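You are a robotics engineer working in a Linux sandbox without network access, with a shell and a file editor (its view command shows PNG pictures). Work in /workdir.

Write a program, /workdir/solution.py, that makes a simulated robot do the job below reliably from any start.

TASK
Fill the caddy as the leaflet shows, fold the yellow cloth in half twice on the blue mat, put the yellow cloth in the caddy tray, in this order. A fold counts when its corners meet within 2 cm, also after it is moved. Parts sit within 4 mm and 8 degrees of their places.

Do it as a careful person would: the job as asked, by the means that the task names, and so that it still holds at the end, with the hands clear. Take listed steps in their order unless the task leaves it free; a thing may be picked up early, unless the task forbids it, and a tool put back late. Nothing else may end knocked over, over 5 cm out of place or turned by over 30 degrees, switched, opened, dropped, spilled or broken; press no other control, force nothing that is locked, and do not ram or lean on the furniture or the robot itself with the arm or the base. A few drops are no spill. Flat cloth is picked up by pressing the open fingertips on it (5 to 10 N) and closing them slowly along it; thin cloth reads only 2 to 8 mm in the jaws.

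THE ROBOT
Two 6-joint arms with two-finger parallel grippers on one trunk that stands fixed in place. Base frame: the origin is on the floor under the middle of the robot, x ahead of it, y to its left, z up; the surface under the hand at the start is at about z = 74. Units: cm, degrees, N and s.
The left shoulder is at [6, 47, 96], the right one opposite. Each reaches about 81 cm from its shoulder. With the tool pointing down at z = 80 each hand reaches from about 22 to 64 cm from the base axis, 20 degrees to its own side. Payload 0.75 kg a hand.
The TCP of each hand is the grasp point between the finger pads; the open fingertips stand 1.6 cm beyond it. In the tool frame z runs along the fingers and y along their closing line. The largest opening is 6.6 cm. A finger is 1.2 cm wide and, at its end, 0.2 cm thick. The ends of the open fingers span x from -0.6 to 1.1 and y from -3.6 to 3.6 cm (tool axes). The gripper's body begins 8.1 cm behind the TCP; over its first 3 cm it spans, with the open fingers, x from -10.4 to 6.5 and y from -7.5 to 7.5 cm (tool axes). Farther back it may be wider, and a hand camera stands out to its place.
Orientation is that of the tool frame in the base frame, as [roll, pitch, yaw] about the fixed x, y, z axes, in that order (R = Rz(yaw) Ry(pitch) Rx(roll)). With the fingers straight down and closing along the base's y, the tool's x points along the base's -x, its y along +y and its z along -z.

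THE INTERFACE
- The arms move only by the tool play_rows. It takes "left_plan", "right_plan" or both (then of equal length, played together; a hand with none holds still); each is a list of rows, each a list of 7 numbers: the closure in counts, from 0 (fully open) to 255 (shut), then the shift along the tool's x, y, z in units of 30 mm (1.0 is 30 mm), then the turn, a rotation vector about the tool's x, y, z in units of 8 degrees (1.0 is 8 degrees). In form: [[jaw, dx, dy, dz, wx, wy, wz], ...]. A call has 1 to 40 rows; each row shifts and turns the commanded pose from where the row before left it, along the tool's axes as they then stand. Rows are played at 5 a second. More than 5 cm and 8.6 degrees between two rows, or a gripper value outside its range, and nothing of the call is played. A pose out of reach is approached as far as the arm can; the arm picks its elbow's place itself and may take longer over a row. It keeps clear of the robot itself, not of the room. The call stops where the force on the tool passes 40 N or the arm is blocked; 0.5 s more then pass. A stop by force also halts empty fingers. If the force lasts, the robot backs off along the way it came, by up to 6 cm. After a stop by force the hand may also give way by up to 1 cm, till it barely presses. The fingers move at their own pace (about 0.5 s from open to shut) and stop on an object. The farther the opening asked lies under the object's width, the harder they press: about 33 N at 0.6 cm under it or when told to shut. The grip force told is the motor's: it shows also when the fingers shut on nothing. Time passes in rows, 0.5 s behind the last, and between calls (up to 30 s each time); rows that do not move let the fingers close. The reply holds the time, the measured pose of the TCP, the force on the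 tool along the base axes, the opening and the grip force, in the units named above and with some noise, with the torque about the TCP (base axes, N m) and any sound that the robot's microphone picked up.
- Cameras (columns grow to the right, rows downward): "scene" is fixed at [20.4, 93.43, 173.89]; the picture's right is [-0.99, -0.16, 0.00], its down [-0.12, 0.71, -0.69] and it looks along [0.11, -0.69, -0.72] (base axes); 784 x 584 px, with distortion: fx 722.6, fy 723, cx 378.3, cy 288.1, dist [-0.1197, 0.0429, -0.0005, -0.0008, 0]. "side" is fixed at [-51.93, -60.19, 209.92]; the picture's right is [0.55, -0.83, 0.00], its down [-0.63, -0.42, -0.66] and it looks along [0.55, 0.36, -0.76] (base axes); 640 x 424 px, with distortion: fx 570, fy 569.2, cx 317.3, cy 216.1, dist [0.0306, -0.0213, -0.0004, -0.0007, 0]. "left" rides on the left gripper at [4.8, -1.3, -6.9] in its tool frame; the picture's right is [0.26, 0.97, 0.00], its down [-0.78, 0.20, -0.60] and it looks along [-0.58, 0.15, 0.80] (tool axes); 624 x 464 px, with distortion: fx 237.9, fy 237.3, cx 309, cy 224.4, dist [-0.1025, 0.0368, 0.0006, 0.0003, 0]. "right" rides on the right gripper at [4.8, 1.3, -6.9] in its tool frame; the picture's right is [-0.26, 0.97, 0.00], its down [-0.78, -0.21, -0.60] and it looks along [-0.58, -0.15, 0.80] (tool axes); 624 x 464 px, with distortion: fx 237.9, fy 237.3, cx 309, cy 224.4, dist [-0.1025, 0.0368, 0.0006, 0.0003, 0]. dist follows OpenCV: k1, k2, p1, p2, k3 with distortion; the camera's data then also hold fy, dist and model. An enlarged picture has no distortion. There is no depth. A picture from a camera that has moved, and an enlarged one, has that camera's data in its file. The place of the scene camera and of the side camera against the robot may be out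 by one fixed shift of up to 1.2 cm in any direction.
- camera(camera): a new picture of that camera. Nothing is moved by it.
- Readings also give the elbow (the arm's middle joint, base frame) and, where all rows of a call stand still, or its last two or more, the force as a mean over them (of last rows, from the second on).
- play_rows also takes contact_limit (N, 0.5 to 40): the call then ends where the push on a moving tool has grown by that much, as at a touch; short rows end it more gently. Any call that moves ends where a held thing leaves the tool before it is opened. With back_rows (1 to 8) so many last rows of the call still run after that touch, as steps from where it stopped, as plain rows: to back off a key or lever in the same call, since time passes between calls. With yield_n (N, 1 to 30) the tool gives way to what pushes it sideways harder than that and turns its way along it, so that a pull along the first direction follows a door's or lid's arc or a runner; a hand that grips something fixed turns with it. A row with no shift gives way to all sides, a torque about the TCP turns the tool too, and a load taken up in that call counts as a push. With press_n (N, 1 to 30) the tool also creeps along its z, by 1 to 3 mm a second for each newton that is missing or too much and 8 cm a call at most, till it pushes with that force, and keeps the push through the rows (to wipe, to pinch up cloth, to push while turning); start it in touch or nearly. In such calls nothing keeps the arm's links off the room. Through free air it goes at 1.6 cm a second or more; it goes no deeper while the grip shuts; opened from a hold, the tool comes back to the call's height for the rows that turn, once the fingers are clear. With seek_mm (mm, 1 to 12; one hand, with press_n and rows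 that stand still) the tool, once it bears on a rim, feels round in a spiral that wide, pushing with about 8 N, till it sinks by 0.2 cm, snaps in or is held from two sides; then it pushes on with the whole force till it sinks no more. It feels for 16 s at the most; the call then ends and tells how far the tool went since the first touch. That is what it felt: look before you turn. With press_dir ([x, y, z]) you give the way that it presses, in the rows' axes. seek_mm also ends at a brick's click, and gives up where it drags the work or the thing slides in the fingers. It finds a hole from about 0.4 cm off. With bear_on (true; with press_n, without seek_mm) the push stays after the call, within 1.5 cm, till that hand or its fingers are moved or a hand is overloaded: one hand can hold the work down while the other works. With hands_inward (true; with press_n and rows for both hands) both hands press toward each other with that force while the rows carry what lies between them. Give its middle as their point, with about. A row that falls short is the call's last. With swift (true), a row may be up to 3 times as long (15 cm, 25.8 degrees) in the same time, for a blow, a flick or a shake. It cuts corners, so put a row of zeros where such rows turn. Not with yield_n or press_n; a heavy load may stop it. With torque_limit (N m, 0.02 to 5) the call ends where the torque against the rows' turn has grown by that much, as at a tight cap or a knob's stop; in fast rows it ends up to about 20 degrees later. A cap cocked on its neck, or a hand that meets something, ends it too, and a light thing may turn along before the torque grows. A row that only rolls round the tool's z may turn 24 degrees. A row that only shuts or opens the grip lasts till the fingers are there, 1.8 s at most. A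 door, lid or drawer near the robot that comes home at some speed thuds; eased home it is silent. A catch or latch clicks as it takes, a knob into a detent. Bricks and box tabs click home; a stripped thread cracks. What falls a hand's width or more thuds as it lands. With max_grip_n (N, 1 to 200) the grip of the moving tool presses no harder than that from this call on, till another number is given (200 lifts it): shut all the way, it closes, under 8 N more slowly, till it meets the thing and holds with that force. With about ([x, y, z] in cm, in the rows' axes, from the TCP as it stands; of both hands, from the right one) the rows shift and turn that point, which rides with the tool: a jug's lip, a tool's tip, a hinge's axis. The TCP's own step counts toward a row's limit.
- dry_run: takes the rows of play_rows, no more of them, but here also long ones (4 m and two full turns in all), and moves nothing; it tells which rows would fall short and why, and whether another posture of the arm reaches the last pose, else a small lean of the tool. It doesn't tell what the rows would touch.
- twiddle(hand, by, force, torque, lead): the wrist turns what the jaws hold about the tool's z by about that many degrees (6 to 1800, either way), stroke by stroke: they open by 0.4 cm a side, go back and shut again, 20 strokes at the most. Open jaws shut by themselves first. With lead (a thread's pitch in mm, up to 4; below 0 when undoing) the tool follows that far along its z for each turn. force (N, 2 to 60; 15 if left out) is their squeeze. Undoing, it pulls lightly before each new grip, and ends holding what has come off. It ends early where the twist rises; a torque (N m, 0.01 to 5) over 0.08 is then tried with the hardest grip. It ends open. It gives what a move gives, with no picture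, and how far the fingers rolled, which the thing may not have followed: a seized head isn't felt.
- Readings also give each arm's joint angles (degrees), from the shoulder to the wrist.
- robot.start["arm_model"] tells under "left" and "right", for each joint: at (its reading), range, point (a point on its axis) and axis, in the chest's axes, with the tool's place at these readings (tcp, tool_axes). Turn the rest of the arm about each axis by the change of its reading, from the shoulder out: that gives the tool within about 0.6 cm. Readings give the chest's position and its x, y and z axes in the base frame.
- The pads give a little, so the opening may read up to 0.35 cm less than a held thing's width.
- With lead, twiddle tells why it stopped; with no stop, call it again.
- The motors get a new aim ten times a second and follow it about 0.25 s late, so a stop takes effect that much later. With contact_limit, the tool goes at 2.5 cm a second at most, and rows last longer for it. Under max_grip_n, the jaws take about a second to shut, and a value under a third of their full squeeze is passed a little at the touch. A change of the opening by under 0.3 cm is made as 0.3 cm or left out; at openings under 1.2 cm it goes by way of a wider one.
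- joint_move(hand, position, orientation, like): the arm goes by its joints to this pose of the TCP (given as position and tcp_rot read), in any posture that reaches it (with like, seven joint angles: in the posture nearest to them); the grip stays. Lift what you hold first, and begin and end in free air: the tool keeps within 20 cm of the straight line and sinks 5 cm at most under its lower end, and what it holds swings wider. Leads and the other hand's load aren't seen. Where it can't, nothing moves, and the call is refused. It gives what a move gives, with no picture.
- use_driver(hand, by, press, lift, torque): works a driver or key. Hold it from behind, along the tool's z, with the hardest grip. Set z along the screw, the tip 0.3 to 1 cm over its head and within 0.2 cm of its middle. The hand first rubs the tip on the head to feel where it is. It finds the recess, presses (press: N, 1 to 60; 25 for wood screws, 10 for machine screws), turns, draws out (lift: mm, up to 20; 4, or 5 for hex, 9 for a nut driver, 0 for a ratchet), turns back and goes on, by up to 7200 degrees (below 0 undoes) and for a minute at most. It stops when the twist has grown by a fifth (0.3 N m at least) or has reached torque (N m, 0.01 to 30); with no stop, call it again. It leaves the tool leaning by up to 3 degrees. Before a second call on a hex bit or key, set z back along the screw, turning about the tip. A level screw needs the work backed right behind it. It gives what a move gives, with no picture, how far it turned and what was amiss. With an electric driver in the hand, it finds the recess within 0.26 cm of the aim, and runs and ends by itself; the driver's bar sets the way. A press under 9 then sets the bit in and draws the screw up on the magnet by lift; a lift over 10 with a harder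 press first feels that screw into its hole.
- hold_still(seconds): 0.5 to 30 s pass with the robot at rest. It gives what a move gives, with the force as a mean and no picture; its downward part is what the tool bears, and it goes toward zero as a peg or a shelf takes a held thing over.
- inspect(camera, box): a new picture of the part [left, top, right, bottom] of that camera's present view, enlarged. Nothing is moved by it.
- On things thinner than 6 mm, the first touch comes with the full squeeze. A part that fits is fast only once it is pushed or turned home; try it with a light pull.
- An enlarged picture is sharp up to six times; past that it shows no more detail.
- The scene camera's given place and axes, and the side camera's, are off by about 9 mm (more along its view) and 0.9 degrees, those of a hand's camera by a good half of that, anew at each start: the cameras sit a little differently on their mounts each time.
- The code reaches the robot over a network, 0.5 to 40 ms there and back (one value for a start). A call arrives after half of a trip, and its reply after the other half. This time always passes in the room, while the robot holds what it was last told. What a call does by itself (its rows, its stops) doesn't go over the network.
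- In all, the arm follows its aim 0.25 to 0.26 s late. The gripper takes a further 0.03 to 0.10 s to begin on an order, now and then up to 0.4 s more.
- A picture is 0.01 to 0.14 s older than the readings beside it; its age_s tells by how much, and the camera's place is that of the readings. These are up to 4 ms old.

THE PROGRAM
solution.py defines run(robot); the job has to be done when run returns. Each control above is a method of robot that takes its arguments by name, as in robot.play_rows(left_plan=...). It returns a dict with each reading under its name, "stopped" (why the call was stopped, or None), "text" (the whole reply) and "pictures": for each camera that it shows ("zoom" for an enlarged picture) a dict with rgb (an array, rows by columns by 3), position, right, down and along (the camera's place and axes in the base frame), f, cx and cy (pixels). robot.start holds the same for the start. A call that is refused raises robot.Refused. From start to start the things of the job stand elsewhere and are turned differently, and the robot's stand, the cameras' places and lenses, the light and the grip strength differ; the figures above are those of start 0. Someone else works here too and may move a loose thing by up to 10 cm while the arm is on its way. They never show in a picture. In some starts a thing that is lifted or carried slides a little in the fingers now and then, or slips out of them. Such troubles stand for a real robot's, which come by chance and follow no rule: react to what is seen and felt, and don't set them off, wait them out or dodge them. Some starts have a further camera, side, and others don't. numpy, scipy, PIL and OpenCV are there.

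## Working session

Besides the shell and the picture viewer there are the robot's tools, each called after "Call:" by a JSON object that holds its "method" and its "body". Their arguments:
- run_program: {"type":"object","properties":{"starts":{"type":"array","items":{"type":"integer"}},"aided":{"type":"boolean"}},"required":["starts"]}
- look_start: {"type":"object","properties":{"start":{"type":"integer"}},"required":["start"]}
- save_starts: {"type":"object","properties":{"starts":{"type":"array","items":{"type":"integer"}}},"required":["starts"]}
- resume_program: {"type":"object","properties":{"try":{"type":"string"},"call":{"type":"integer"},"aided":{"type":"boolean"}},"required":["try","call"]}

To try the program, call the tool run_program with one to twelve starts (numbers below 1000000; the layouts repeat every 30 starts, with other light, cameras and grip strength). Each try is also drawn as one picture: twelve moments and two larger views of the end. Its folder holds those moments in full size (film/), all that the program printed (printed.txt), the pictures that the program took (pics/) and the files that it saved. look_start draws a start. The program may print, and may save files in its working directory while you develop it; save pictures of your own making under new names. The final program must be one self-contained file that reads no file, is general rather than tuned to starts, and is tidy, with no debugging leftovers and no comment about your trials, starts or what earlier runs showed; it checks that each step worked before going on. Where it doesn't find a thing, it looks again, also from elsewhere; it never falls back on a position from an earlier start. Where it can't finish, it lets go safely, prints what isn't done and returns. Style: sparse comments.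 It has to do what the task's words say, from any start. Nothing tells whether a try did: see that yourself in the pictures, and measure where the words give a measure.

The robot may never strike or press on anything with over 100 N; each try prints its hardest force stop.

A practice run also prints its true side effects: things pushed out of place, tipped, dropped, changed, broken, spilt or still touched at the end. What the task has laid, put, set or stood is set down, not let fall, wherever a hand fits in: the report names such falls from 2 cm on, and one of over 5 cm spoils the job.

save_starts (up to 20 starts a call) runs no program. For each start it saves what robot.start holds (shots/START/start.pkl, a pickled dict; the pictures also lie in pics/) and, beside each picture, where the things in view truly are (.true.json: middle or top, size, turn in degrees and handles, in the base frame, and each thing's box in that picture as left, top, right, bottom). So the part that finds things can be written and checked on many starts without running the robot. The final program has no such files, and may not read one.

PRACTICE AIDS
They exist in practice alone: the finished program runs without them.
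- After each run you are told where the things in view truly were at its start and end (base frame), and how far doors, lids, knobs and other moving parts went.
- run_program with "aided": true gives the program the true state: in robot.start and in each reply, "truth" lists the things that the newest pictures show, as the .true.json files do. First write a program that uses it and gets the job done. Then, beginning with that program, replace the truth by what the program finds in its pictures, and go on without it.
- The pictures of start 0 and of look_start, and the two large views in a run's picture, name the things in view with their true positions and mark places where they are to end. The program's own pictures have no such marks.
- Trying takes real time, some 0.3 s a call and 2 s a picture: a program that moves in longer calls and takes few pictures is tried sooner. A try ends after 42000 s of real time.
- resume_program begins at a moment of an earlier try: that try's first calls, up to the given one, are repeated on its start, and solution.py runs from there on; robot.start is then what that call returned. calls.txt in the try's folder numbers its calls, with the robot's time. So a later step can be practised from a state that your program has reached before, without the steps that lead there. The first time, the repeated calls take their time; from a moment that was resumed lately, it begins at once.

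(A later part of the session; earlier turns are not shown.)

```bash
cd /workdir; cat src/p1_core.py src/p6_cloth.py
```

```text
"""Fill the caddy, fold the yellow cloth twice on the mat and lay it in the caddy's tray.

Lengths are in cm and angles in degrees. A tool pose is [x, y, z, lean_x, lean_y, spin]:
the fingers point down, are spun about the vertical and then lean toward (lean_x, lean_y).
"""
from collections import namedtuple
from contextlib import suppress
from itertools import product

import cv2
import numpy as np
from scipy import ndimage
from scipy.spatial import KDTree
from scipy.spatial.transform import Rotation

TABLE = 74.0
MAT_TOP = TABLE + 0.15
MAT_SIZE = np.array([40.0, 37.0])
MAT_COLOUR = np.float32([74, 104, 135])
CADDY_SIZE = np.array([24.0, 26.8])
WALL_TOP = TABLE + 2.2
RIM = TABLE + 3.0
FLOOR = TABLE + 0.4
WELL_ROW = 10.4
STAND_FRONT, STAND_TOP = 17.5, 83.0

# In the leaflet's order. Each is a round body with a cap; well is its place along the caddy's row.
Item = namedtuple("Item", "name colour label width shoulder cap cap_width height well")
ITEMS = (
    Item("air duster", "red", "red", 4.4, 9.6, "red", 1.4, 11.8, -8.6),
    Item("putty pot", "green", "green", 3.8, 5.6, "green", 3.8, 5.6, -3.2),
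    Item("screen spray", "teal", "teal", 3.2, 7.8, "white", 1.7, 10.6, 1.6),
    Item("swab tube", "white", "dark", 2.7, 8.1, "white", 2.7, 8.1, 5.9),
    Item("keyboard brush", "orange", "orange", 2.2, 5.4, "dark", 1.8, 7.7, 9.7),
)


class Trouble(Exception):
    """A step did not work."""


# ---------------------------------------------------------------- geometry

def first(pair):
    return pair[0]


def norm(v):
    return np.linalg.norm(v, axis=-1)


def unit(v):
    return np.asarray(v) / np.maximum(norm(v), 1e-9)[..., None]


def heading(angle):
    return np.stack([np.cos(np.radians(angle)), np.sin(np.radians(angle))], -1)


def bearing(v):
    return np.degrees(np.arctan2(v[..., 1], v[..., 0]))


def left_of(v):
    return np.stack([-v[..., 1], v[..., 0]], -1)


def wrap(angle, period=360):
    return (angle + period / 2) % period - period / 2


def at_height(xy, z):
    xy = np.asarray(xy, float)[..., :2]
    return np.concatenate([xy, np.broadcast_to(np.asarray(z)[..., None], xy[..., :1].shape)], -1)


def placed(place, points):
    """Points of a thing that stands at place = [x, y, yaw], in the base frame."""
    points = np.array(points, float)
    ex = heading(place[2])
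    points[..., :2] = place[:2] + points[..., :1] * ex + points[..., 1:2] * left_of(ex)
    return points


def rot(vector):
    return Rotation.from_rotvec(np.radians(vector)).as_matrix()


def frame(position, axes):
    out = np.zeros(np.shape(axes)[:-2] + (4, 4))
    out[..., :3, :3], out[..., :3, 3], out[..., 3, 3] = axes, position, 1
    return out


def pose(xy, z, spin, lean=(0, 0)):
    return np.array([xy[0], xy[1], z, lean[0], lean[1], spin], float)


def shifted(tool, xy=(0, 0), z=0):
    return tool + [xy[0], xy[1], z, 0, 0, 0]


def raised(tool, z):
    return shifted(tool, z=max(z - tool[2], 0))


def pose_frame(tool):
    return frame(tool[:3], rot([tool[4], -tool[3], 0]) @ rot([0, 0, tool[5]]) @ np.diag([-1, 1, -1]))


def frame_pose(matrix):
    along = matrix[:3, 2]
    lean = unit(along[:2]) * np.degrees(np.arctan2(norm(along[:2]), -along[2]))
    spin = bearing(-rot([-lean[1], lean[0], 0]) @ matrix[:3, 0])
    return np.r_[matrix[:3, 3], lean, spin]


def robust_fit(misfit, start, mean, spread, noise, rounds=6):
    """Gauss-Newton with a Gaussian prior and Cauchy weights. Gives the fit and its covariance."""
    x = np.array(start, float)
    prior = 1 / np.asarray(spread, float) ** 2
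    for _ in range(rounds):
        r = misfit(x)
        slope = np.stack([(misfit(x + 1e-3 * e) - r) / 1e-3 for e in np.eye(len(x))], 1)
        step = np.zeros(len(x))
        for _ in range(4):
            left = r + slope @ step
            scale = 2 * max(noise, np.median(np.abs(left)))
            weight = 1 / (1 + (left / scale) ** 2) / noise ** 2
            normal = slope.T @ (weight[:, None] * slope) + np.diag(prior)
            step = -np.linalg.solve(normal, slope.T @ (weight * r) + prior * (x - mean))
        x += step
        if np.abs(slope @ step).max() < 0.1 * noise:
            break
    return x, np.linalg.inv(normal)


# ---------------------------------------------------------------- arms

class Arm:
    """One arm. Its poses are true ones: the readings corrected by the fitted errors."""

    UPPER, CRANK, FORE, HAND = 30.585, 11.227, 30.0, 19.98
    OPEN = 6.6
    FRICTION = np.array([0.15, 1.0, 0.4, 0.2, 0.25, 0.15])
    # joint zeros, shift and tilt of the base, shift and turn of the camera
    ERROR_SPREAD = np.array([1, 1, 1, 3, 3, 3, .5, .5, .15, .3, .3, .6, .6, .6, .4, .4, .4])

    def __init__(self, robot, name):
        self.robot, self.name = robot, name
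        self.side = 1 if name == "left" else -1
        self.shoulder = np.array([6.0, 47.0 * self.side, 96.0])
        self.error = np.zeros(len(self.ERROR_SPREAD))
        self.balance = np.ones(3, np.float32)
        self.lead = np.zeros(6)
        self.note(robot.start)
        self.opening = self.OPEN if self.grip < 5 else 0.0

    def note(self, reply):
        def read(key):
            return np.array(reply[f"{self.name}_{key}"], float)
        self.joints = np.delete(read("joint angles"), 2)
        self.joints[[0, 3, 5]] *= -self.side
        self.reading = frame(read("position"),
                             Rotation.from_euler("xyz", read("tcp_rot"), degrees=True).as_matrix())
        self.gap, self.grip, self.force = read("finger_gap"), read("grasp_force"), read("force")

    def chain(self, joints):
        waist, upper, elbow, twist, pitch, roll = np.moveaxis(np.radians(joints), -1, 0)
        bent, fore = upper + np.radians(self.CRANK), upper + elbow
        out = self.UPPER * np.sin(bent) + self.FORE * np.sin(fore)
        up = self.UPPER * np.cos(bent) + self.FORE * np.cos(fore)
        axes = (Rotation.from_euler("ZY", np.stack([waist, fore], -1))
                * Rotation.from_euler("ZYZ", np.stack([twist, pitch, roll], -1))).as_matrix()
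        wrist = self.shoulder + np.stack([out * np.cos(waist), out * np.sin(waist), up], -1)
        return frame(wrist + self.HAND * axes[..., 2], axes)

    def base(self, error):
        tilt = rot([error[9], error[10], 0])
        return frame(self.shoulder + error[6:9] - tilt @ self.shoulder, tilt)

    def corrected(self, joints, reading, error):
        return (self.base(error) @ self.chain(joints + error[:6])
                @ np.linalg.inv(self.chain(joints)) @ reading)

    def camera(self, joints, reading, error):
        return self.corrected(joints, reading, error) @ frame(error[11:14], rot(error[14:]))

    @property
    def tool(self):
        return self.corrected(self.joints, self.reading, self.error)

    @property
    def pose(self):
        return self.unwound(frame_pose(self.tool))

    def outward(self, point):
        return unit(np.asarray(point)[..., :2] - self.shoulder[:2])

    def unwound(self, tool):
        ahead = bearing(self.outward(tool))
        return np.r_[tool[:5], ahead + wrap(tool[5] - ahead)]

    def stretch(self, tool):
        """How far the wrist is from the shoulder in this pose."""
        target = np.linalg.inv(self.base(self.error)) @ pose_frame(tool)
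        return norm(target[:3, 3] - self.HAND * target[:3, 2] - self.shoulder)

    def joints_for(self, tool):
        target = np.linalg.inv(self.base(self.error)) @ pose_frame(tool)
        wrist = target[:3, 3] - self.HAND * target[:3, 2] - self.shoulder
        a, b, c = self.UPPER, self.FORE, min(norm(wrist), self.UPPER + self.FORE - 0.02)
        waist = bearing(wrist)
        upper = np.degrees(np.arctan2(norm(wrist[:2]), wrist[2])
                           - np.arccos((a * a + c * c - b * b) / (2 * a * c))) - self.CRANK
        elbow = np.degrees(np.arccos((c * c - a * a - b * b) / (2 * a * b))) + self.CRANK
        hand = rot([0, -upper - elbow, 0]) @ rot([0, 0, -waist]) @ target[:3, :3]
        twist = bearing(hand[:, 2])
        hand = rot([0, 0, -twist]) @ hand
        pitch, roll = np.degrees(np.arctan2([hand[0, 2], hand[1, 0]], [hand[2, 2], hand[1, 1]]))
        return np.array([waist, upper, elbow, twist, pitch, roll]) - self.error[:6]

    def reaches(self, tool, stretch=59.0):
        joints = self.joints_for(tool)
        return (22 < self.stretch(tool) < stretch and 12 < joints[4] < 120
                and abs(joints[3]) < 140 and abs(joints[5]) < 165)

    def turning(self, start, end, count):
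        """Poses on which each joint turns evenly, so that the wrist never passes through straight."""
        joints = np.linspace(self.joints_for(start), self.joints_for(end), count + 1)[1:] + self.error[:6]
        return [raised(frame_pose(matrix), min(start[2], end[2])) for matrix in self.base(self.error) @ self.chain(joints)]

    def leg(self, start, end, count):
        line = list(np.linspace(start, end, count + 1)[1:])
        return line if min(self.joints_for(tool)[4] for tool in line) > 10 else self.turning(start, end, count)

    def aims(self, path):
        """Joint aims for a path, each running ahead by what the joint's friction holds back."""
        joints = np.unwrap([self.joints_for(tool) for tool in [self.pose, *path]], period=360, axis=0)
        aims = [joints[0] + self.lead]
        for before, after in zip(joints, joints[1:]):
            self.lead = np.clip(self.lead + 3 * (after - before), -self.FRICTION, self.FRICTION)
            aims.append(after + self.lead)
        return np.array(aims)

    def row(self, step=(0, 0, 0, 0, 0, 0)):
        return [float(np.clip(255 * (1 - self.opening / self.OPEN), 0, 255)), *map(float, step)]

    def play(self, rows, **options):
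        reply = self.robot.play_rows(**{f"{self.name}_plan": rows}, **options)
        self.note(reply)
        return reply

    def move(self, *stops, step=4.0, **options):
        poses, path = [self.pose, *map(self.unwound, stops)], []
        for start, end in zip(poses, poses[1:]):
            path += self.leg(start, end, row_count(end - start, step))
        return follow({self: path}, **options)

    def swing(self, tool, wait=1):
        count = int(np.abs(self.joints_for(tool) - self.joints_for(self.pose)).max() / 8) + 1
        return follow({self: self.turning(self.pose, tool, count)}, wait=wait)

    def untangle(self):
        """Go back to the first posture if the wrist has flipped over."""
        if self.joints[4] < 0 or abs(self.joints[3]) > 150:
            self.play([self.row([*self.tool[2, :3], 0, 0, 0])] * 4)
            home = [list(self.robot.start[f"{self.name}_{key}"]) for key in ("position", "tcp_rot", "joint angles")]
            self.note(self.robot.joint_move(hand=self.name, position=home[0], orientation=home[1], like=home[2]))

    def settle(self, tool, within=0.12, tries=8, point=(0, 0, 0), height=None):
        """Correct until the given point of the tool is where this pose would have it."""
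        for _ in range(tries):
            off = ((self.tool - pose_frame(tool)) @ [*point, 1])[:3]
            if norm(off[:2]) < within and abs(off[2]) < (height or 2 * within):
                return True
            self.move(tool, wait=1)
        return False

    def press(self, rows, force, **options):
        down = [float(part) for part in -self.tool[2, :3]]
        return self.play(rows, press_n=force, press_dir=down, **options)

    def jaws(self, opening, rows=1, wait=2, **options):
        plan = []
        for self.opening in np.linspace(self.opening, opening, rows + 1)[1:]:
            plan.append(self.row())
        return self.play(plan + [self.row()] * wait, **options)


def row_count(ways, step):
    return np.maximum(norm(ways[..., :3]) / step, norm(ways[..., 3:]) / 7).astype(int) + 1


def steps_between(frames):
    local = np.linalg.inv(frames[:-1]) @ frames[1:]
    turns = Rotation.from_matrix(local[:, :3, :3]).as_rotvec(degrees=True)
    return np.c_[local[:, :3, 3] / 3, turns / 8]


def follow(paths, wait=0, **options):
    """Move one or both arms along paths of equal length. Gives why it stopped, or None."""
    aims = {arm: arm.aims(path) for arm, path in paths.items()}
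    steps = np.array([steps_between(arm.chain(aim)) for arm, aim in aims.items()])
    turns = np.abs(np.diff(list(aims.values()), axis=1)).max(-1)
    parts = np.max([norm(steps[..., :3]) / 1.6, norm(steps[..., 3:]), turns / 25], (0, 1)).astype(int) + 1
    plans = {}
    for arm, aim in aims.items():
        fine = [aim[:1]] + [np.linspace(a, b, n + 1)[1:] for a, b, n in zip(aim, aim[1:], parts)]
        rows = [arm.row(step) for step in steps_between(arm.chain(np.concatenate(fine)))]
        plans[f"{arm.name}_plan"] = rows + [arm.row()] * wait
    for row in range(0, parts.sum() + wait, 40):
        reply = arm.robot.play_rows(**{k: rows[row:row + 40] for k, rows in plans.items()}, **options)
        for arm in paths:
            arm.note(reply)
        if reply["stopped"]:
            return reply["stopped"]
    return None



# ---------------------------------------------------------------- seeing and holding cloth

CLOTH = 29.5
TIP = 1.6

Corner = namedtuple("Corner", "point inward blunt")
# Its corners go round from the near right by the far right; tips are the rim's nearest points to them.
Outline = namedtuple("Outline", "corners tips sides yaw")


class Patch:
    """The cloth as it lies on the table, seen from above."""

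    CELL = 0.15

    def __init__(self, views, near, level=MAT_TOP + 0.3, grounds=("blue", "wood")):
        spots = grid(near, 45, self.CELL)
        yellow, ground = np.zeros((2,) + spots.shape[:2], bool)
        for view in views:
            pixels = view.project(at_height(spots, level))
            yellow |= sample(view.mask("yellow"), pixels) > 0.5
            ground |= sample(sum(map(view.mask, grounds)) > 0, pixels) > 0.5
        ground = cv2.morphologyEx(np.uint8(ground), cv2.MORPH_OPEN, disc(2)) > 0
        mask = ndimage.binary_fill_holes(largest(cv2.morphologyEx(np.uint8(yellow & ~ground), cv2.MORPH_CLOSE, disc(2))))
        self.points, self.area = spots[mask], mask.sum() * self.CELL ** 2
        if self.area < 15:
            raise Trouble("the cloth is not in view")
        columns, rows = cv2.findContours(np.uint8(mask), cv2.RETR_EXTERNAL, cv2.CHAIN_APPROX_NONE)[0][0][:, 0].T
        self.middle, self.rim = self.points.mean(0), spots[rows, columns]
        self.bare = cv2.dilate(np.uint8(ground), disc(5))[rows, columns] > 0
        self.tree = KDTree(self.points)

    def inward(self, point, radius=4):
        return unit(self.points[self.tree.query_ball_point(point, radius)].mean(0) - point)

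    def corner(self, way, near=None, span=np.inf):
        """Where the rim's sides meet. Blunt tells how unlike a square corner it is: 1 is 12 degrees or 0.6 cm amiss."""
        point = self.farthest(way, near, span)
        rim = np.roll(self.rim, -norm(self.rim - point).argmin(), 0) - point
        sides = [side[np.abs(np.maximum.accumulate(norm(side)) - 3.7) < 2] for side in (rim, rim[::-1])]
        if min(map(len, sides)) < 5:
            return Corner(point, -unit(way), np.inf)
        ways = np.array([unit((norm(side) - norm(side).mean()) @ side) for side in sides])
        normals = left_of(ways)
        vertex = np.linalg.lstsq(normals, [side.mean(0) @ n for side, n in zip(sides, normals)], rcond=None)[0]
        blunt = max(abs(np.degrees(np.arcsin(ways[0] @ ways[1]))) / 12, (norm(rim - vertex).min() - 0.2) / 0.6)
        if blunt > 1.5:
            return Corner(point, self.inward(point), blunt)
        return Corner(point + vertex, unit(ways.sum(0)), blunt)

    def farthest(self, way, near=None, span=np.inf):
        rim = self.rim if near is None else self.rim[self.bare & (norm(self.rim - near) < span)]
        if not len(rim):
            raise Trouble("the cloth's corner is not where it was")
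        return rim[rim @ unit(way) > (rim @ unit(way)).max() - 0.1].mean(0)

    def outline(self, yaw):
        """The four straight sides that fit the rim."""
        yaw += wrap(cv2.minAreaRect(np.float32(self.rim))[2] - yaw, 90)
        ends, lines = [self.farthest(heading(yaw + turn)) for turn in (-135, -45, 45, 135, -135)], []
        for start, end in zip(ends, ends[1:]):
            along, aside = local(np.r_[(start + end) / 2, bearing(end - start)], self.rim).T
            side = self.rim[(np.abs(along) < 0.4 * norm(end - start)) & (aside < 4)]
            line = cv2.fitLine(np.float32([start, *side, end]), cv2.DIST_HUBER, 0.3, 0.01, 0.01)[:, 0]
            lines.append(np.cross([*line[2:], 1], [*line[:2], 0]) * np.sign(line[:2] @ (end - start)))
        corners = np.cross(np.roll(lines, 1, 0), lines)
        corners = corners[:, :2] / np.maximum(corners[:, 2:], 0.01)
        tips = np.array([self.rim[norm(self.rim - corner).argmin()] for corner in corners])
        return Outline(corners, tips, norm(np.roll(corners, -1, 0) - corners), yaw)


def largest(mask):
    labels, _ = ndimage.label(mask)
    return labels == 1 + np.bincount(labels.ravel(), minlength=2)[1:].argmax()


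def lowest_corner(views, grip):
    """A point a little above the lowest one of the cloth that hangs from the grip."""
    heights = np.arange(max(grip[2] - 1.45 * CLOTH, RIM + 2), grip[2] - 0.3 * CLOTH, 0.3)
    spots = np.array([at_height(grid(grip, 13, 0.3), z) for z in heights])
    votes, fingers = np.zeros(spots.shape[:3]), np.all([view.mask("dark") for view in views], 0)
    for view in views:
        near = cv2.dilate(cv2.erode(np.uint8(view.mask("yellow")), disc(1)), disc(16))
        yellow = cv2.dilate(cv2.erode(near & view.mask("straw"), disc(1)), disc(3))
        votes += sample(np.maximum(yellow, 0.6 * fingers), view.project(spots))
    hull = spots[largest(votes > 2.5)]
    if len(hull) < 300:
        raise Trouble("the hanging cloth's lowest corner was not seen")
    tip = np.median(hull[hull[:, 2] < hull[0, 2] + 0.1], 0)
    return tip + 2.0 * unit(hull[norm(hull - tip) < 3.5].mean(0) - tip)


def fingertips(arm):
    return (arm.tool @ [0, 0, TIP, 1])[:3]


def check_hold(*arms):
    for arm in arms:
        if arm.gap < 0.035:
            raise Trouble(f"the {arm.name} hand does not hold the cloth")


def hand_cloud(arm, tool):
    matrix, wrist = pose_frame(tool), backed(tool, arm.HAND)[:3]
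    way = at_height(-arm.outward(wrist), 0.5)
    forearm = wrist + block((0, 12), (-3, 3), (-3, 3)) @ [way, at_height(left_of(way), 0), (0, 0, 1)]
    return np.concatenate([hand_points(arm.OPEN) @ matrix[:3, :3].T + matrix[:3, 3], forearm])


def dangling(arm, point, spin, lean=(0, 0)):
    """The pose with the fingertips at this point in the air, leaning farther out only where it must."""
    out = arm.outward(point)
    most = min(48 + 3 * (point[2] - TABLE), 90) - lean @ out
    for short in range(30):
        for tilt in sorted(np.arange(-40, max(most, 1), 3), key=abs):
            tool = backed(pose(point[:2] - short * out, point[2], spin, lean + tilt * out), TIP)
            if arm.stretch(tool) < 60 and arm.reaches(tool, 57.5 + norm(tool[3:5]) / 18):
                return tool
    raise Trouble(f"the {arm.name} hand cannot hold the cloth there")


def tilted(point, spin, tilt):
    """The pose with both fingertips at this point."""
    return backed(pose(point, point[2], spin, tilt * heading(spin)), TIP)


def level(point, way, back=0):
    """The pose with level fingers that point this way, at the point or so far short of it."""
    return backed(pose(point, point[2], way, 90 * heading(way)), back)


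def rolled(point, yaw, roll=0, tilt=0):
    """The pose with the fingertips on the point and the wrist rolled to the right and tilted back."""
    axes = rot([0, 0, yaw]) @ rot([roll, 0, 0]) @ rot([0, -tilt, 0]) @ np.diag([-1, 1, -1])
    return backed(frame_pose(frame(point, axes)), TIP)


def scooping(xy, z, yaw, roll, tilt):
    """The rolled pose, half open, whose lower fingertip is this high over the mat."""
    lower = rolled(at_height(xy, MAT_TOP + 0.15 + 0.5 * np.sin(np.radians(tilt)) + z), yaw, roll, tilt)
    return np.r_[(pose_frame(lower) @ [0, 1.7, 0, 1])[:3], lower[3:]]


def sweep(stops, step=3.0, wait=1):
    """Move one or both hands through their stops, keeping time with each other."""
    legs = {arm: [arm.pose, *map(arm.unwound, poses)] for arm, poses in stops.items()}
    counts = row_count(np.diff(list(legs.values()), axis=1), step).max(0)
    paths = {arm: sum(map(arm.leg, poses, poses[1:], counts), []) for arm, poses in legs.items()}
    holders = [arm for arm in paths if arm.opening == 0 and arm.gap > 0.08]
    for _ in range(4):
        stopped = follow(paths, wait=wait)
        if not stopped:
            return
        check_hold(*holders)
        if "left the tool" not in stopped:
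            break
        done = sum(norm(np.array(path)[:, :3] - arm.pose[:3]) for arm, path in paths.items()).argmin()
        paths = {arm: path[done:] for arm, path in paths.items()}
    raise Trouble("a move was stopped")


def press(plans, force):
    """Play rows with the fingertips of one or both hands pressed down."""
    down = unit(-sum(arm.tool[2, :3] for arm in plans)).tolist()
    reply = next(iter(plans)).robot.play_rows(
        **{f"{arm.name}_plan": rows for arm, rows in plans.items()}, press_n=force, press_dir=down)
    for arm in plans:
        arm.note(reply)
    if reply["stopped"] and "left the tool" not in reply["stopped"]:
        raise Trouble("a hand was stopped on the cloth")


def stroke(arm, way, opening, count):
    """Rows that take the hand this way along the table while its jaws go to the opening."""
    step, rows = np.r_[at_height(way, 0) @ arm.tool[:3, :3] / 3 / count, 0, 0, 0], []
    for arm.opening in np.linspace(arm.opening, opening, count + 1)[1:]:
        rows.append(arm.row(step))
    return rows + [arm.row()]


def rocking(arm, angle):
    return [arm.row((0, 0, 0, angle / 8, 0, 0)), arm.row()]


def slope(arm):
    """By how many degrees the fingertips are out of level."""
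    return np.degrees(-arm.tool[2, 1] / arm.tool[2, 2])


def touch(tools, opening, force):
    for arm in tools:
        arm.opening = opening
    sweep({arm: [shifted(tool, z=1.5)] for arm, tool in tools.items()})
    for arm, tool in tools.items():
        arm.settle(shifted(tool, z=0.6), 0.2, 3, height=0.4)
    press({arm: [arm.row()] * 5 for arm in tools}, force)


def pinch(tools, openings, force=8):
    """Pinch up cloth, from ever wider openings until it holds. A narrow one takes only the top layer."""
    for opening in openings:
        touch(tools, opening, force)
        mark('pressed', next(iter(tools)), aim=np.array([backed(t, -TIP)[:2] for t in tools.values()]))  # dev
        press({arm: rocking(arm, slope(arm)) + stroke(arm, (0, 0), 0, 6) for arm in tools}, force)
        follow({arm: [shifted(arm.pose, z=z) for z in (0, 0.7, 1.4, 2.2)] for arm in tools}, wait=1)
        mark('pinched', next(iter(tools)), opening=opening, gap=[10 * arm.gap for arm in tools])  # dev
        if all(arm.gap > 0.11 for arm in tools):
            return
    for arm in tools:
        arm.jaws(opening)
    raise Trouble("a hand does not get hold of the cloth")


def release(*arms, way=(0, 0)):
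    for arm in arms:
        arm.opening = 2.5
    sweep({arm: [arm.pose] * 2 for arm in arms})
    ways = {arm: way - (2 + norm(way)) * arm.outward(arm.pose) * (arm.stretch(arm.pose) > 58) for arm in arms}
    follow({arm: [shifted(arm.pose, min(z / 4, 1) * ways[arm], z) for z in (2, 4, 7, 11)] for arm in arms})
```

```bash
cd /workdir; cat src/p7_fold.py
```

```text
# ---------------------------------------------------------------- folding

def excess(values):
    return np.maximum(values, 0).max(-1)


def bending(hang):
    """Distances and elevations from an edge that bend a cloth over it this far below the grip."""
    free = np.hypot(hang + 3, 9), 90 + bearing(np.array([hang + 3, 9]))
    return [free, *[(hang, elevation) for elevation in (90, 65, 40, 20, 40, 65, 90)], free]


class Folding:
    """The bench is where both hands can spread the cloth: x runs away from its near right corner, y to the left."""

    def __init__(self, table):
        self.table, self.left, self.right = table, table.left, table.right
        self.bench = self.choose_bench()
        self.yaw = self.bench[2]
        self.ahead, self.across = heading(self.yaw), heading(self.yaw + 90)
        self.tried = []

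    def choose_bench(self):
        left, right, mat, caddy = self.left, self.right, self.table.mat, self.table.caddy
        spots, options = grid(mat[:2] - CLOTH / 2, 16, 1.0).reshape(-1, 1, 2), []
        for yaw in range(-30, 22, 3):
            def at(*points):
                return spots + placed(np.array([0, 0, yaw]), CLOTH * np.array(points))

            def distance(arm, *points):
                return norm(at(*points) - arm.shoulder[:2])

            off_mat = outside(mat, MAT_SIZE, at(*[(x, y) for x in (0, 0.5, 1) for y in (0, 1)]))
            lean = np.clip((distance(right, (0, 0)) - 57) / 10, 0, 1)
            lacking = np.max([excess(distance(right, (0, 0)) - 68), excess(distance(right, (0.7, 0)) - 77),
                              excess(24 - distance(left, (0, 1))), excess(distance(left, (0.85, 0.55)) - 70),
                              excess(distance(left, (0.3, 0.5)) - 54), excess(off_mat - 3),
                              excess(28 + 3 * lean - at((0, 0))[..., 0]), excess(28 - at((0, 1))[..., 0]),
                              excess(3.5 - outside(caddy, CADDY_SIZE, at(*[(x / 7, 0) for x in range(8)])))], 0)
            cost = (20 * lacking + np.maximum(off_mat + 2, 0).sum(-1) + 0.3 * excess(distance(right, (0, 0)) - 59)
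                    + 3 * excess(distance(right, (0.5, -0.3)) - 57.5))
            options.append((cost.min(), *spots[cost.argmin(), 0], yaw))
        return np.array(min(options)[1:])

    def at(self, x, y, z=0):
        return placed(self.bench, [x, y, MAT_TOP + z])

    def clear(self, arm, tool, room=2):
        """The pose, raised until the hand is clear of what stands on the table."""
        options = (shifted(tool, z=z) for z in range(16))
        return next((t for t in options if self.table.room(arm, t, hand_points(2.5)) > room), tool)

    def stand_by(self):
        arm, rest = self.right, pose((32, -28), 97, 40)
        if norm(arm.pose[:3] - rest[:3]) > 4:
            arm.move(raised(arm.pose, CLEAR - 4), raised(shifted(arm.pose, -6 * arm.outward(arm.pose)), CLEAR))
            arm.swing(rest)

    def peer(self, arm, point, distance, turn=0):
        """Look at the point from as nearly straight above as the arm can."""
        ahead = arm.outward(point)
        point = point[:2] - 0.1 * distance * heading(bearing(ahead) + turn)
        stances = [facing(at_height(point, TABLE), distance, bearing(ahead) + turn, tilt * ahead)
                   for tilt in range(-10, 61, 5)]
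        stance = next((s for s in stances if arm.reaches(s, 58)), within_reach(arm, stances[4]))
        arm.opening = arm.OPEN
        sweep({arm: [raised(arm.pose, min(stance[2], CLEAR)), self.clear(arm, stance)]}, 4)
        return look(arm)

    def close_up(self, point, way, tilt=35):
        """An enlarged picture of the point, looking this way at a slant."""
        arm, point = self.left, at_height(point, MAT_TOP + 0.5)
        arm.opening = arm.OPEN
        stance = self.clear(arm, within_reach(arm, facing(point, 24, way, tilt * heading(way))))
        sweep({arm: [raised(arm.pose, stance[2]), stance]}, 4)
        return magnify(look(arm), point, 6)

    def find_cloth(self, near, distance=44):
        self.stand_by()
        views, patch = [], None
        for turn, elsewhere in ((0, (14, 14)), (50, (14, -10)), (-50, (14, 38)), (0, None)):
            views.append(self.peer(self.left, near, distance, turn))
            try:
                patch = Patch(views, near)
            except Trouble:
                near = elsewhere and self.at(*elsewhere)
                continue
            if patch.bare.mean() > 0.97:
                break
            near = (patch.middle + patch.rim[~patch.bare].mean(0)) / 2
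        if patch is None:
            raise Trouble("the cloth was not found")
        return patch

    def pinches(self, arm, point, ridges, count=1):
        """The best poses with both fingertips on the point, closing about square to a ridge, with their cost."""
        options = [((turn / 10) ** 2 + (tilt / 40) ** 2 + (heading(ridge) @ arm.outward(point) < -0.3), ridge + turn, tilt)
                   for ridge in ridges for turn in range(-40, 41, 8) for tilt in range(-44, 49, 4)]
        found = []
        for cost, yaw, tilt in sorted(options):
            tool = tilted(at_height(point, MAT_TOP), yaw, tilt)
            if (len(found) < count and arm.stretch(tool) < 60 and arm.reaches(tool, 57.5 + abs(tilt) / 18)
                    and min(self.table.room(arm, shifted(tool, z=z), hand_points(arm.OPEN)) for z in (0, 6)) > 1):
                found.append((cost, tool))
        if not found:
            raise Trouble(f"the {arm.name} hand does not reach the cloth")
        return found

    def pinch_pair(self, aims):
        """For each arm's point and ridge, a pose that leaves room for the other hand."""
        right, left = self.right, self.left
        first, second = (self.pinches(arm, *aims[arm], 60) for arm in (right, left))
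        trees = [KDTree(hand_cloud(right, tool)) for _, tool in first]
        clouds = [np.concatenate([hand_cloud(left, shifted(tool, z=z)) for z in (0, 4, 8)]) for _, tool in second]
        for _, i, j in sorted((a[0] + b[0], i, j) for i, a in enumerate(first) for j, b in enumerate(second)):
            if trees[i].query(clouds[j], distance_upper_bound=2.5)[0].min() > 2.5:
                return {right: first[i][1], left: second[j][1]}
        raise Trouble("there is no room for both hands")

    def reaching(self, arm, points, spins, least=6):
        """The least tilted pose on the first point from which the hand also gets to the others."""
        for tilt, spin in product(range(int(least), 49, 2), spins):
            tools = [tilted(at_height(point, MAT_TOP), spin, tilt) for point in points]
            if all(arm.reaches(tool, 57.5 + tilt / 18) and self.table.room(arm, tool, hand_points(4.5)) > 0.5
                   for tool in tools):
                return tools[0]
        raise Trouble(f"the {arm.name} hand does not reach the cloth")

    def both_reaching(self, right_aim, left_aim):
        """Hands that press together share one direction in their own axes, so they are tilted about alike."""
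        tool = self.reaching(self.right, *right_aim)
        return {self.right: tool, self.left: self.reaching(self.left, *left_aim, max(norm(tool[3:5]) - 24, 6))}

    def approach(self, tools):
        """Bring the hands over these poses, the left one first."""
        left, right = self.left, self.right
        if left in tools:
            sweep({left: [raised(left.pose, TABLE + 8), shifted(tools[left], z=7)]}, 4, wait=0)
        else:
            park(left)
        if right in tools:
            right.swing(shifted(tools[right], -8 * right.outward(tools[right]), 13))
            sweep({right: [shifted(tools[right], z=7)]}, wait=0)

    def carry(self, span, *stops, step=4.5, leans=(15, 15), over=None):
        """Move both hands, this far apart, through stops (x, z) over the bench or another place."""
        left, right = self.left, self.right
        over = np.r_[self.at(0, min((CLOTH - span) / 2, 3))[:2], self.yaw] if over is None else over
        across = heading(over[2] + 90)
        rights = [self.clear(right, dangling(right, placed(over, [x, 0, MAT_TOP + z]), over[2] + 90, leans[0] * across))
                  for x, z in stops]
        lefts = [dangling(left, backed(shifted(tool, span * across), -TIP)[:3], over[2] - 90, -leans[1] * across)
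                 for tool in rights]
        sweep({right: rights, left: lefts}, step)

    def over_stand(self, span, *stops, **options):
        """Carry through stops (distance, elevation) from the front edge of the robot's own stand."""
        stops = [(0, STAND_TOP - MAT_TOP) + distance * heading(180 - elevation) for distance, elevation in stops]
        self.carry(span, *stops, over=np.array([STAND_FRONT, -span / 2, 0]), **options)

    def straighten(self, span, hang, **options):
        """A hanging edge keeps the curl of lying and would tuck under. Bending it over an edge takes that out."""
        self.over_stand(span, *bending(hang), **options)

    def put_down(self):
        """Lay whatever the hands hold on the mat and draw them back."""
        holders = [arm for arm in (self.right, self.left) if arm.opening == 0]
        if self.right not in holders:
            self.stand_by()
        elif self.left not in holders:
            park(self.left)
        span = min(norm(fingertips(self.left) - fingertips(self.right)) - 1, 24) if len(holders) == 2 else 12
        if holders:
            high = max(fingertips(arm)[2] for arm in holders) - MAT_TOP
            stops = (18, max(high, 16)), (28, max(high - 8, 16)), (24, min(high, 25)), (12, 11), (1, 3)
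            try:
                sweep({arm: [self.clear(arm, dangling(arm, self.at(x, 3 + span * (arm is self.left), z),
                                                      self.yaw - 60 * arm.side)) for x, z in stops]
                       for arm in holders}, 4.5)
            finally:
                release(*holders)
            self.stand_by()

    def take_rim(self, patch):
        """The left hand pinches the cloth where it sticks out farthest."""
        left, rim = self.left, patch.rim[::3]
        cost = (sum(norm(rim - spot) < 4 for spot in self.tried[-2:]) + ~patch.bare[::3] - norm(rim - patch.middle) / 50
                + 3 * (outside(self.table.caddy, CADDY_SIZE, rim) < 6) + 3 * (norm(rim - left.shoulder[:2]) > 66)
                + 3 * (rim[:, 0] < STAND_FRONT + 10) + 2 * (outside(self.table.mat, MAT_SIZE, rim) > 3))
        spot = rim[cost.argmin()]
        self.tried.append(spot)
        inward = patch.inward(spot)
        tool = self.pinches(left, spot + 3.5 * inward, bearing(inward) + np.arange(0, 360, 90))[0][1]
        sweep({left: [shifted(tool, z=12)]}, 4, wait=0)
        pinch({left: tool}, (3.5, 4.5, 6))

    def find_tip(self, holder, taker, near, way, back, heights):
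        views = []
        for turn, z in zip((18, -18, 0), heights):
            around = way - turn * taker.side
            aim = around + 8 * taker.side
            tool = pose(near[:2] - back * heading(around), z + 0.17 * back, aim, 80 * heading(aim))
            taker.swing(self.clear(taker, tool))
            views.append(look(taker))
        return lowest_corner(views, fingertips(holder))

    def take_tip(self, holder, taker):
        """One hand lets the cloth hang and the other takes its lowest corner. Gives the length between them."""
        def aloft(arm, y):
            point = np.array([38.0, y * arm.side, 126.0])
            return dangling(arm, point, bearing(arm.outward(point)))

        if taker.opening == 0:
            sweep({holder: [aloft(holder, 7)], taker: [aloft(taker, 7)]}, 4, wait=0)
            taker.jaws(taker.OPEN)
            sweep({taker: [aloft(taker, 24)]}, 4, wait=0)
        else:
            sweep({holder: [dangling(holder, fingertips(holder) + [0, 0, 28], holder.pose[5]), aloft(holder, 7)]},
                  4, wait=0)
        top = backed(aloft(holder, 7), -TIP)[:3]
        way = bearing(taker.outward(top)) - 42 * taker.side
        taker.opening = taker.OPEN
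        tip = self.find_tip(holder, taker, top, way, 21, (95, 92, 89))
        mark('length', None, length=norm(tip - top))  # dev
        turn = wrap(way + 180 - bearing(tip - top))
        turn -= np.clip(turn, -40, 40)
        goal = top + [0, 0, 95 - tip[2]]
        if goal[2] < 110:
            raise Trouble("the cloth hangs in a bundle")
        sweep({holder: [dangling(holder, goal, holder.pose[5] + turn)]}, wait=2)
        grasp = self.find_tip(holder, taker, goal + rot([0, 0, turn]) @ (tip - top), way, 13, (94.5, 93, 91))
        mark('tip', None, tip=grasp)  # dev
        if not 88 < grasp[2] < goal[2] - 13 or not taker.reaches(level(grasp, way), 60):
            raise Trouble("the hanging corner is out of reach")
        sweep({taker: [level(grasp, way, 7), level(grasp, way, -0.5)]}, 2)
        taker.settle(level(grasp, way, -0.5), 0.4, 2, height=0.3)
        taker.jaws(0, rows=4)
        mark('caught', taker, gap=10 * taker.gap)  # dev
        return norm(fingertips(holder) - grasp)

    def take_diagonal(self):
        """Pass the cloth from hand to hand until they hold opposite corners."""
        holder, taker = self.left, self.right
        for count in range(5):
            length = self.take_tip(holder, taker)
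            if count and length > 1.12 * CLOTH:
                return length
            holder, taker = taker, holder
        raise Trouble("the cloth does not hang open")

    def lay_triangle(self, span):
        """Draw the two free corners open over an edge, and lay them down one on the other."""
        self.over_stand(span - 6, (30, 120))
        self.over_stand(span, (19, 115), (17, 60), (28, 12))
        mark('combed')  # dev
        self.over_stand(span, (33, 60), (31, 100))
        self.carry(span, (27, 26), (20, 20), (4, 5), (1, 3), over=np.r_[self.at(0, 2)[:2], self.yaw])
        release(self.left)

    def open_triangle(self):
        """The left hand takes only the upper of the two corners and turns it up like a page."""
        left, anchor = self.left, fingertips(self.right)
        patch = Patch([self.peer(left, self.at(15, 19), 36)], self.at(14, 14))
        apex = patch.rim[patch.rim @ self.ahead > (patch.rim @ self.ahead).max() - 4]
        spot = apex.mean(0) - P['apex'] * self.ahead
        mark('trail', left, spot=spot, wide=np.ptp(apex @ self.across), far=norm(spot - anchor[:2]))  # dev
        if np.ptp(apex @ self.across) > 16 or norm(spot - anchor[:2]) < CLOTH - 11:
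            raise Trouble("no corner trails behind")
        tool = self.pinches(left, spot, [self.yaw + P['ridge']])[0][1]
        sweep({left: [shifted(tool, z=12)]}, 4, wait=0)
        pinch({left: tool}, (2.8, 3.1, 3.4, 3.8, 4.2))
        edge = fingertips(left) - anchor
        sweep({left: [dangling(left, anchor + rot(at_height(-angle * self.across, 0)) @ edge, tool[5])
                      for angle in (30, 60, 90)]})
        mark('paged', left)  # dev

    def spread(self):
        """Hang the cloth from both hands and draw it away over the mat, so that its free corners lie near."""
< truncated lines 281-282 >
...arm.pose[5])] for arm in (self.left, self.right)},
              4, wait=0)
        self.carry(span - 1, (8, 31))
        self.straighten(span, 19.3)
        self.carry(span, (-4, 31))
        mark('hung')  # dev
        self.carry(span, (-3, 28), (4, 24.5), (12, 17), (21, 7), (26, 2))
        release(self.left, self.right, way=3 * self.ahead)

    def stretch(self, outline):
        """Press on two opposite corners and draw them apart, to their places on the bench."""
        starts, ends = outline.corners[[0, 2]], placed(self.bench, [[-P['over']] * 2, [CLOTH + P['over']] * 2])
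        depths = (norm(outline.tips[[0, 2]] - starts) + 4.5) * [1, -1]
        starts, ends = (pair + np.outer(depths, unit(pair[1] - pair[0])) for pair in (starts, ends))
        arms = self.right, self.left
        tools = self.both_reaching(*[(way, bearing(arm.outward(way[1])) + sorted(range(-50, 51, 10), key=abs))
                                     for arm, *way in zip(arms, starts, ends)])
        self.approach(tools)
        touch(tools, 1.3, 3)
        count = int(norm(ends - starts).max() / 0.8) + 1
        press({arm: stroke(arm, way, 1.3, count) for arm, way in zip(arms, ends - starts)}, 3)
        mark('pulled', None, ways=ends - starts, force=np.array([arm.force for arm in arms]))  # dev
        follow({arm: [shifted(arm.pose, z=z) for z in (2, 5)] for arm in arms})

    def smooth(self, tip, way):
        """One fingertip holds the cloth while the other strokes its corner out and presses it."""
        options = []
        for arm in (self.left, self.right):
            with suppress(Trouble):
                cost, tool = self.pinches(arm, tip - 2 * way, bearing(way) + np.array([90, -90]))[0]
                options.append((cost + 3 * (arm is self.right), arm, tool))
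        if options:
            _, arm, tool = min(options, key=first)
            side = np.sign(pose_frame(tool)[:2, 1] @ way)
            way = side * unit(pose_frame(tool)[:2, 1])
            tools = {arm: shifted(tool, -2.6 * way)}
            self.approach(tools)
            touch(tools, 1.3, 4)
            press({arm: rocking(arm, slope(arm) - 3 * side) + stroke(arm, 2.6 * way, arm.OPEN, 6)
                   + rocking(arm, 4.5 * side)}, 4)
            arm.move(shifted(arm.pose, z=4))
            self.stand_by()

    def turn_over(self, outline):
        """Scoop up the near corners and spread the cloth anew. What was tucked under then lies on top."""
        aims = {}
        for arm, tip, turn in ((self.right, outline.tips[0], 45), (self.left, outline.tips[3], -45)):
            aims[arm] = tip + P['scoop'] * heading(outline.yaw + turn), [outline.yaw + 3 * turn, outline.yaw - turn][:1]
        tools = self.pinch_pair(aims)
        self.approach(tools)
        for arm, tool in tools.items():
            tip = Patch([look(arm)], tool).farthest(heading(outline.yaw + 135 * arm.side), aims[arm][0], 5)
            moved = tip - outline.tips[0 if arm is self.right else 3]
            mark('hover', None, moved=moved)  # dev
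            pinch({arm: shifted(tool, moved * (arm is self.left))}, (5, 6.6))
        self.spread()

    def pass_crease(self, outline, ends, way):
        """The left hand pinches the middle line's right end and passes it on. Gives its pose for the other end."""
        left, right, across = self.left, self.right, heading(way)
        spot = ends[0] + P['inside'] * across
        options = ((shift, tilted(at_height(spot - (2.6 + shift) * across, MAT_TOP + 3.7), way, tilt))
                   for shift in range(12) for tilt in range(40, 61, 5))
        shift, grip = next(((s, t) for s, t in options if right.reaches(t, 59)), (None, None))
        if grip is None:
            raise Trouble("the right hand does not reach the cloth")
        tools = {left: self.reaching(left, [spot], [way - 180])}
        self.approach(tools)
        pinch(tools, [P['open1']])
        offer = tilted(at_height(spot - shift * across, MAT_TOP + 5), way - 180, 35)
        sweep({left: [shifted(tools[left], z=5), offer]}, 1.5)
        grip[:3] += left.pose[:3] - offer[:3]
        right.opening = 5
        right.swing(shifted(grip, -9 * across, 10))
        sweep({right: [shifted(grip, -3 * across, 4), grip]}, 1.5)
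        right.settle(grip, 0.25, 3, height=0.3)
        mark('astride', right)  # dev
        mark('hung')  # dev
        right.jaws(0, rows=4)
        mark('passed', right, gap=[10 * right.gap, 10 * left.gap], shift=shift, tilt=norm(grip[3:5]))  # dev
        check_hold(right)
        left.jaws(2.5)
        sweep({left: [backed(left.pose, 8)], right: [self.clear(right, shifted(grip, z=-2), 0.8)]}, 2)
        edge = Patch([self.peer(left, ends[1] - shift * across, 26, -90)], ends[1])
        far, near = (edge.corner(corner - outline.corners.mean(0)).point for corner in outline.corners[2:])
        rim = edge.rim[np.abs(norm(edge.rim - far) - norm(edge.rim - near)) < 0.4]
        end = rim[(rim @ across).argmax()]
        mark('edge', None, corners=np.array([far, near]), end=end)  # dev
        way = bearing(fingertips(right)[:2] - end)
        return self.reaching(left, [end + 3 * heading(way)], [way])

    def first_fold(self, outline):
        """Lift the cloth by both ends of its middle line, so that its halves hang together, and lay them down."""
        arms = right, left = self.right, self.left
        ends = (outline.corners[[0, 3]] + outline.corners[[1, 2]]) / 2
        way = bearing(ends[1] - ends[0])
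        try:
            tools = self.both_reaching(([ends[0] + 3 * heading(way)], [way]), ([ends[1] - 3 * heading(way)], [way - 180]))
            if P['pass']: raise Trouble()  # dev
        except Trouble:
            tools = {left: self.pass_crease(outline, ends, way)}
        self.approach(tools)
        pinch(tools, [P['open1']])
        sweep({arm: [shifted(arm.pose, z=MAT_TOP + 15 - fingertips(arm)[2])] for arm in arms}, 2)
        span = max(norm(fingertips(left) - fingertips(right)), CLOTH - 7)
        leans = [norm(arm.pose[3:5]) for arm in arms]
        mark('hung1', left, span=span, leans=leans)  # dev
        self.straighten(span, 7.5, leans=leans)
        mark('combed1', None)  # dev
        self.carry(span, (-7, 16), (-4, 13), (2, 10), (9, 4.5), (13, 2), (16, 1.5), step=3, leans=leans)
        check_hold(left, right)
        release(left, right, way=3 * self.ahead)

    def crease_grasp(self, crease, yaw):
        """Roll and tilt with which the right hand can slip a finger under the crease, or None."""
        hand = hand_points(3.4)
        for roll, tilt in ((42, 12), (42, 22), (36, 12), (36, 22), (42, 32), (36, 32), (30, 32), (30, 40)):
            tools = [scooping(crease + x * heading(yaw + 90), 0, yaw, roll, tilt) for x in (-1.5, 1.6)]
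            if all(self.right.reaches(t, 59.5) for t in tools) and self.table.room(self.right, tools[0], hand) > 0.5:
                return roll, tilt
        return None

    def choose_lay(self, yaw):
        """Where on the mat the second crease is to lie, so that both hands get there."""
        spots = grid(self.table.mat, 20, 1.0).reshape(-1, 2)
        outline = placed(np.array([0, 0, yaw]), [(x, y) for x in (-7.4, 7.4) for y in (-1, 15)])
        off_mat = outside(self.table.mat, MAT_SIZE, spots[:, None] + outline).max(1)
        wrist = spots + 21.6 * np.sin(np.radians(P['roll'])) * heading(yaw - 90)
        reach = norm(spots - self.right.shoulder[:2])
        cost = (np.maximum(off_mat + 3.5, 0) ** 2 + np.maximum(norm(wrist - self.left.shoulder[:2]) - 58, 0) ** 2
                + np.maximum(reach - 71, 0) ** 2 + 0.1 * reach
                + 0.1 * np.maximum(10 - outside(self.table.caddy, CADDY_SIZE, spots), 0) ** 2)
        for spot in spots[cost.argsort()[:200]]:
            if all(self.crease_grasp(spot + x * heading(yaw + 90), yaw) for x in (-1, 1)):
                return spot
        raise Trouble("no place on the mat suits both hands")

    def second_fold(self):
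        """Lift the strip by its middle, so that its halves hang together, and lay them down sideways."""
        left = self.left
        strip = self.find_cloth(self.at(8, 15), 30).outline(self.yaw)
        mark('strip', None, sides=strip.sides, lack=norm(strip.tips - strip.corners), corners=strip.corners)  # dev
        for end, turn in zip(strip.corners[[0, 3]], (0, -45)):  # dev
            self.close_up(end, self.yaw + turn)  # dev
            mark('close1', None, end=end)  # dev
        if np.abs(strip.sides - [CLOTH / 2, CLOTH] * 2).max() > 2.5:
            raise Trouble("the first fold is not even")
        ends = (strip.corners[[0, 1]] + strip.corners[[3, 2]]) / 2
        yaw = bearing(strip.corners[2] - strip.corners[1]) - 90
        across = heading(yaw + 90)
        tool = rolled(at_height(ends[0] + P['along'] * (ends[1] - ends[0]), MAT_TOP + 0.2), yaw)
        crease = self.choose_lay(yaw)
        self.approach({left: tool})
        pinch({left: tool}, [P['open2']] * 2, P['force2'])
        if left.gap < 0.2:
            raise Trouble("the pinch missed the strip's lower layer")

        def stop(y, z, roll=0):
            return rolled(at_height(crease + (y + 2.5) * across, MAT_TOP + z), yaw, roll)

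        sweep({left: [shifted(tool, z=15)]}, 2)
        mark('draped', left)  # dev
        sweep({left: [rolled([STAND_FRONT, 15, STAND_TOP] + distance * rot([0, elevation, 0]) @ [-1, 0, 0], 83)
                      for distance, elevation in bending(P['hang2'])]})
        mark('combed2', left)  # dev
        sweep({left: [stop(P['run'], 15), stop(P['run'], 13.2)]}, 2)
        mark('over', left)  # dev
        sweep({left: [stop(9, P['skim']), stop(5, 7, P['roll'] / 5), stop(1.5, 3.3, P['roll'] * 0.7), stop(0, P['low'], P['roll'])]}, P['speed'])
        mark('down', left, crease=crease)  # dev
        check_hold(left)
        left.jaws(1.6)
        left.move(shifted(left.pose, -P['push'] * across, 3), shifted(left.pose, -P['push'] * across, 6), step=1.5)
        return crease + 7 * across, yaw

    def store(self, near, yaw):
        """Take the folded cloth by its second crease and draw it low over the wall into the tray."""
        right, caddy = self.right, self.table.caddy
        square = Patch([self.peer(self.left, near, 26)], near, MAT_TOP + 0.7)
        outline = square.outline(yaw)
        yaw = outline.yaw
        ahead, across = heading(yaw), heading(yaw + 90)
        band = square.points[np.abs((square.points - square.middle) @ ahead) < 1]
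        crease = square.middle + ((band - square.middle) @ across).min() * across
        lean = self.crease_grasp(crease, yaw)
        mark('square', None, yaw=yaw, sides=outline.sides, area=square.area, crease=crease, lean=lean)  # dev
        self.close_up(square.farthest(across - ahead), yaw - 45)  # dev
        mark('close2', None)  # dev
        if np.abs(outline.sides - CLOTH / 2).max() > 3:
            raise Trouble("the second fold is not even")
        if lean is None:
            raise Trouble("the right hand does not reach the folded cloth")
        park(self.left)
        right.opening = 3.4

        def low(y, z):
            return scooping(crease + y * across, z, yaw, *lean)

        right.swing(low(-3, 12))
        sweep({right: [low(-1.5, 1.2)]})
        right.settle(low(-1.5, 0.15), 0.3, 3, height=0.12)
        sweep({right: [low(P['deep'], 0)]}, 1)
        mark('under', right, tool=low(P['deep'], 0))  # dev
        rows = []
        for right.opening in np.linspace(3.4, 0, 5)[1:]:
            rows.append(right.row((0, -0.07, 0, 0, 0, 0)))
        right.play(rows + [right.row()] * 2)
        sweep({right: [shifted(right.pose, z=2)]}, 1)
        mark('taken', right)  # dev
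        check_hold(right)

        def over(u, z):
            return rolled(placed(caddy, [u, -3.3, TABLE + z]), caddy[2] + 90, *lean)

        sweep({right: [over(-15, 4.5), over(-8, 4), over(0, 2.7), over(5.5, 1.8)]}, 1.5)
        mark('in', right)  # dev
        check_hold(right)
        right.jaws(1.6)
        right.move(shifted(right.pose, 3 * heading(caddy[2]), 3), shifted(right.pose, 4 * heading(caddy[2]), 12), step=1.5)
        square = Patch([self.peer(right, placed(caddy, [0, -3]), 26)], caddy, FLOOR + 0.7)
        mark('stored', None)  # dev
        self.stand_by()
        self.close_up(square.farthest(heading(caddy[2] + 225)), caddy[2] + 45)
        mark('close3', None)  # dev

    def take_back(self):
        """Lift the cloth out of the tray and lay it on the mat."""
        right, tray = self.right, placed(self.table.caddy, [0, -3])
        park(self.left)
        patch = Patch([self.peer(right, tray, 26)], tray, FLOOR + 0.7)
        spot = placed(self.table.caddy, np.clip(local(self.table.caddy, patch.middle) - 4, (-6, -8), (6, 0)))
        tool = shifted(self.pinches(right, spot, [bearing(right.outward(spot))])[0][1], z=0.7)
        sweep({right: [shifted(tool, z=10)]}, 4, wait=0)
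        pinch({right: tool}, (3.4, 4.5, 6))
        sweep({right: [dangling(right, at_height(placed(self.table.caddy, [u, -7]), TABLE + z), tool[5])
                       for u, z in ((-7, 12), (-14, 22))]})

    def measure(self, tag):
        """The cloth as it lies, and its outline if it is about open."""
        patch = self.find_cloth(self.at(13, 14)[:2])
        outline = patch.outline(self.yaw)
        mark(tag, None, sides=outline.sides, lack=norm(outline.tips - outline.corners), area=patch.area / 8.7, corners=outline.corners)  # dev
        about_open = (patch.area > 0.62 * CLOTH ** 2 and norm(outline.tips - outline.corners).max() < 8
                      and np.abs(outline.sides - CLOTH).max() < 9)
        return patch, outline if about_open else None

    def lay_flat(self):
        """Gives the outline of the cloth once it lies quite flat on the bench."""
        patch, outline = self.measure('found')
        if not outline:
            self.take_rim(patch)
            self.lay_triangle(self.take_diagonal() - 1)
            self.open_triangle()
            self.spread()
            outline = self.measure('spread')[1]
        for count in range(3):
            if outline:
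                self.stretch(outline)
                outline = self.measure('stretched')[1]
            if outline:
                for corner, tip in zip(outline.corners, outline.tips):
                    if norm(corner - tip) > P['lack']:
                        self.smooth(tip, unit(corner - outline.corners.mean(0)))
                outline = self.measure('smoothed')[1]
            if not outline:
                break
            if norm(outline.tips - outline.corners).max() < P['flat'] and np.abs(outline.sides - CLOTH).max() < 1.3:
                return outline
            self.turn_over(outline)
            outline = self.measure('turned')[1]
        raise Trouble("the cloth does not lie flat")

    def fold_and_store(self):
        self.first_fold(self.lay_flat())
        self.store(*self.second_fold())
```

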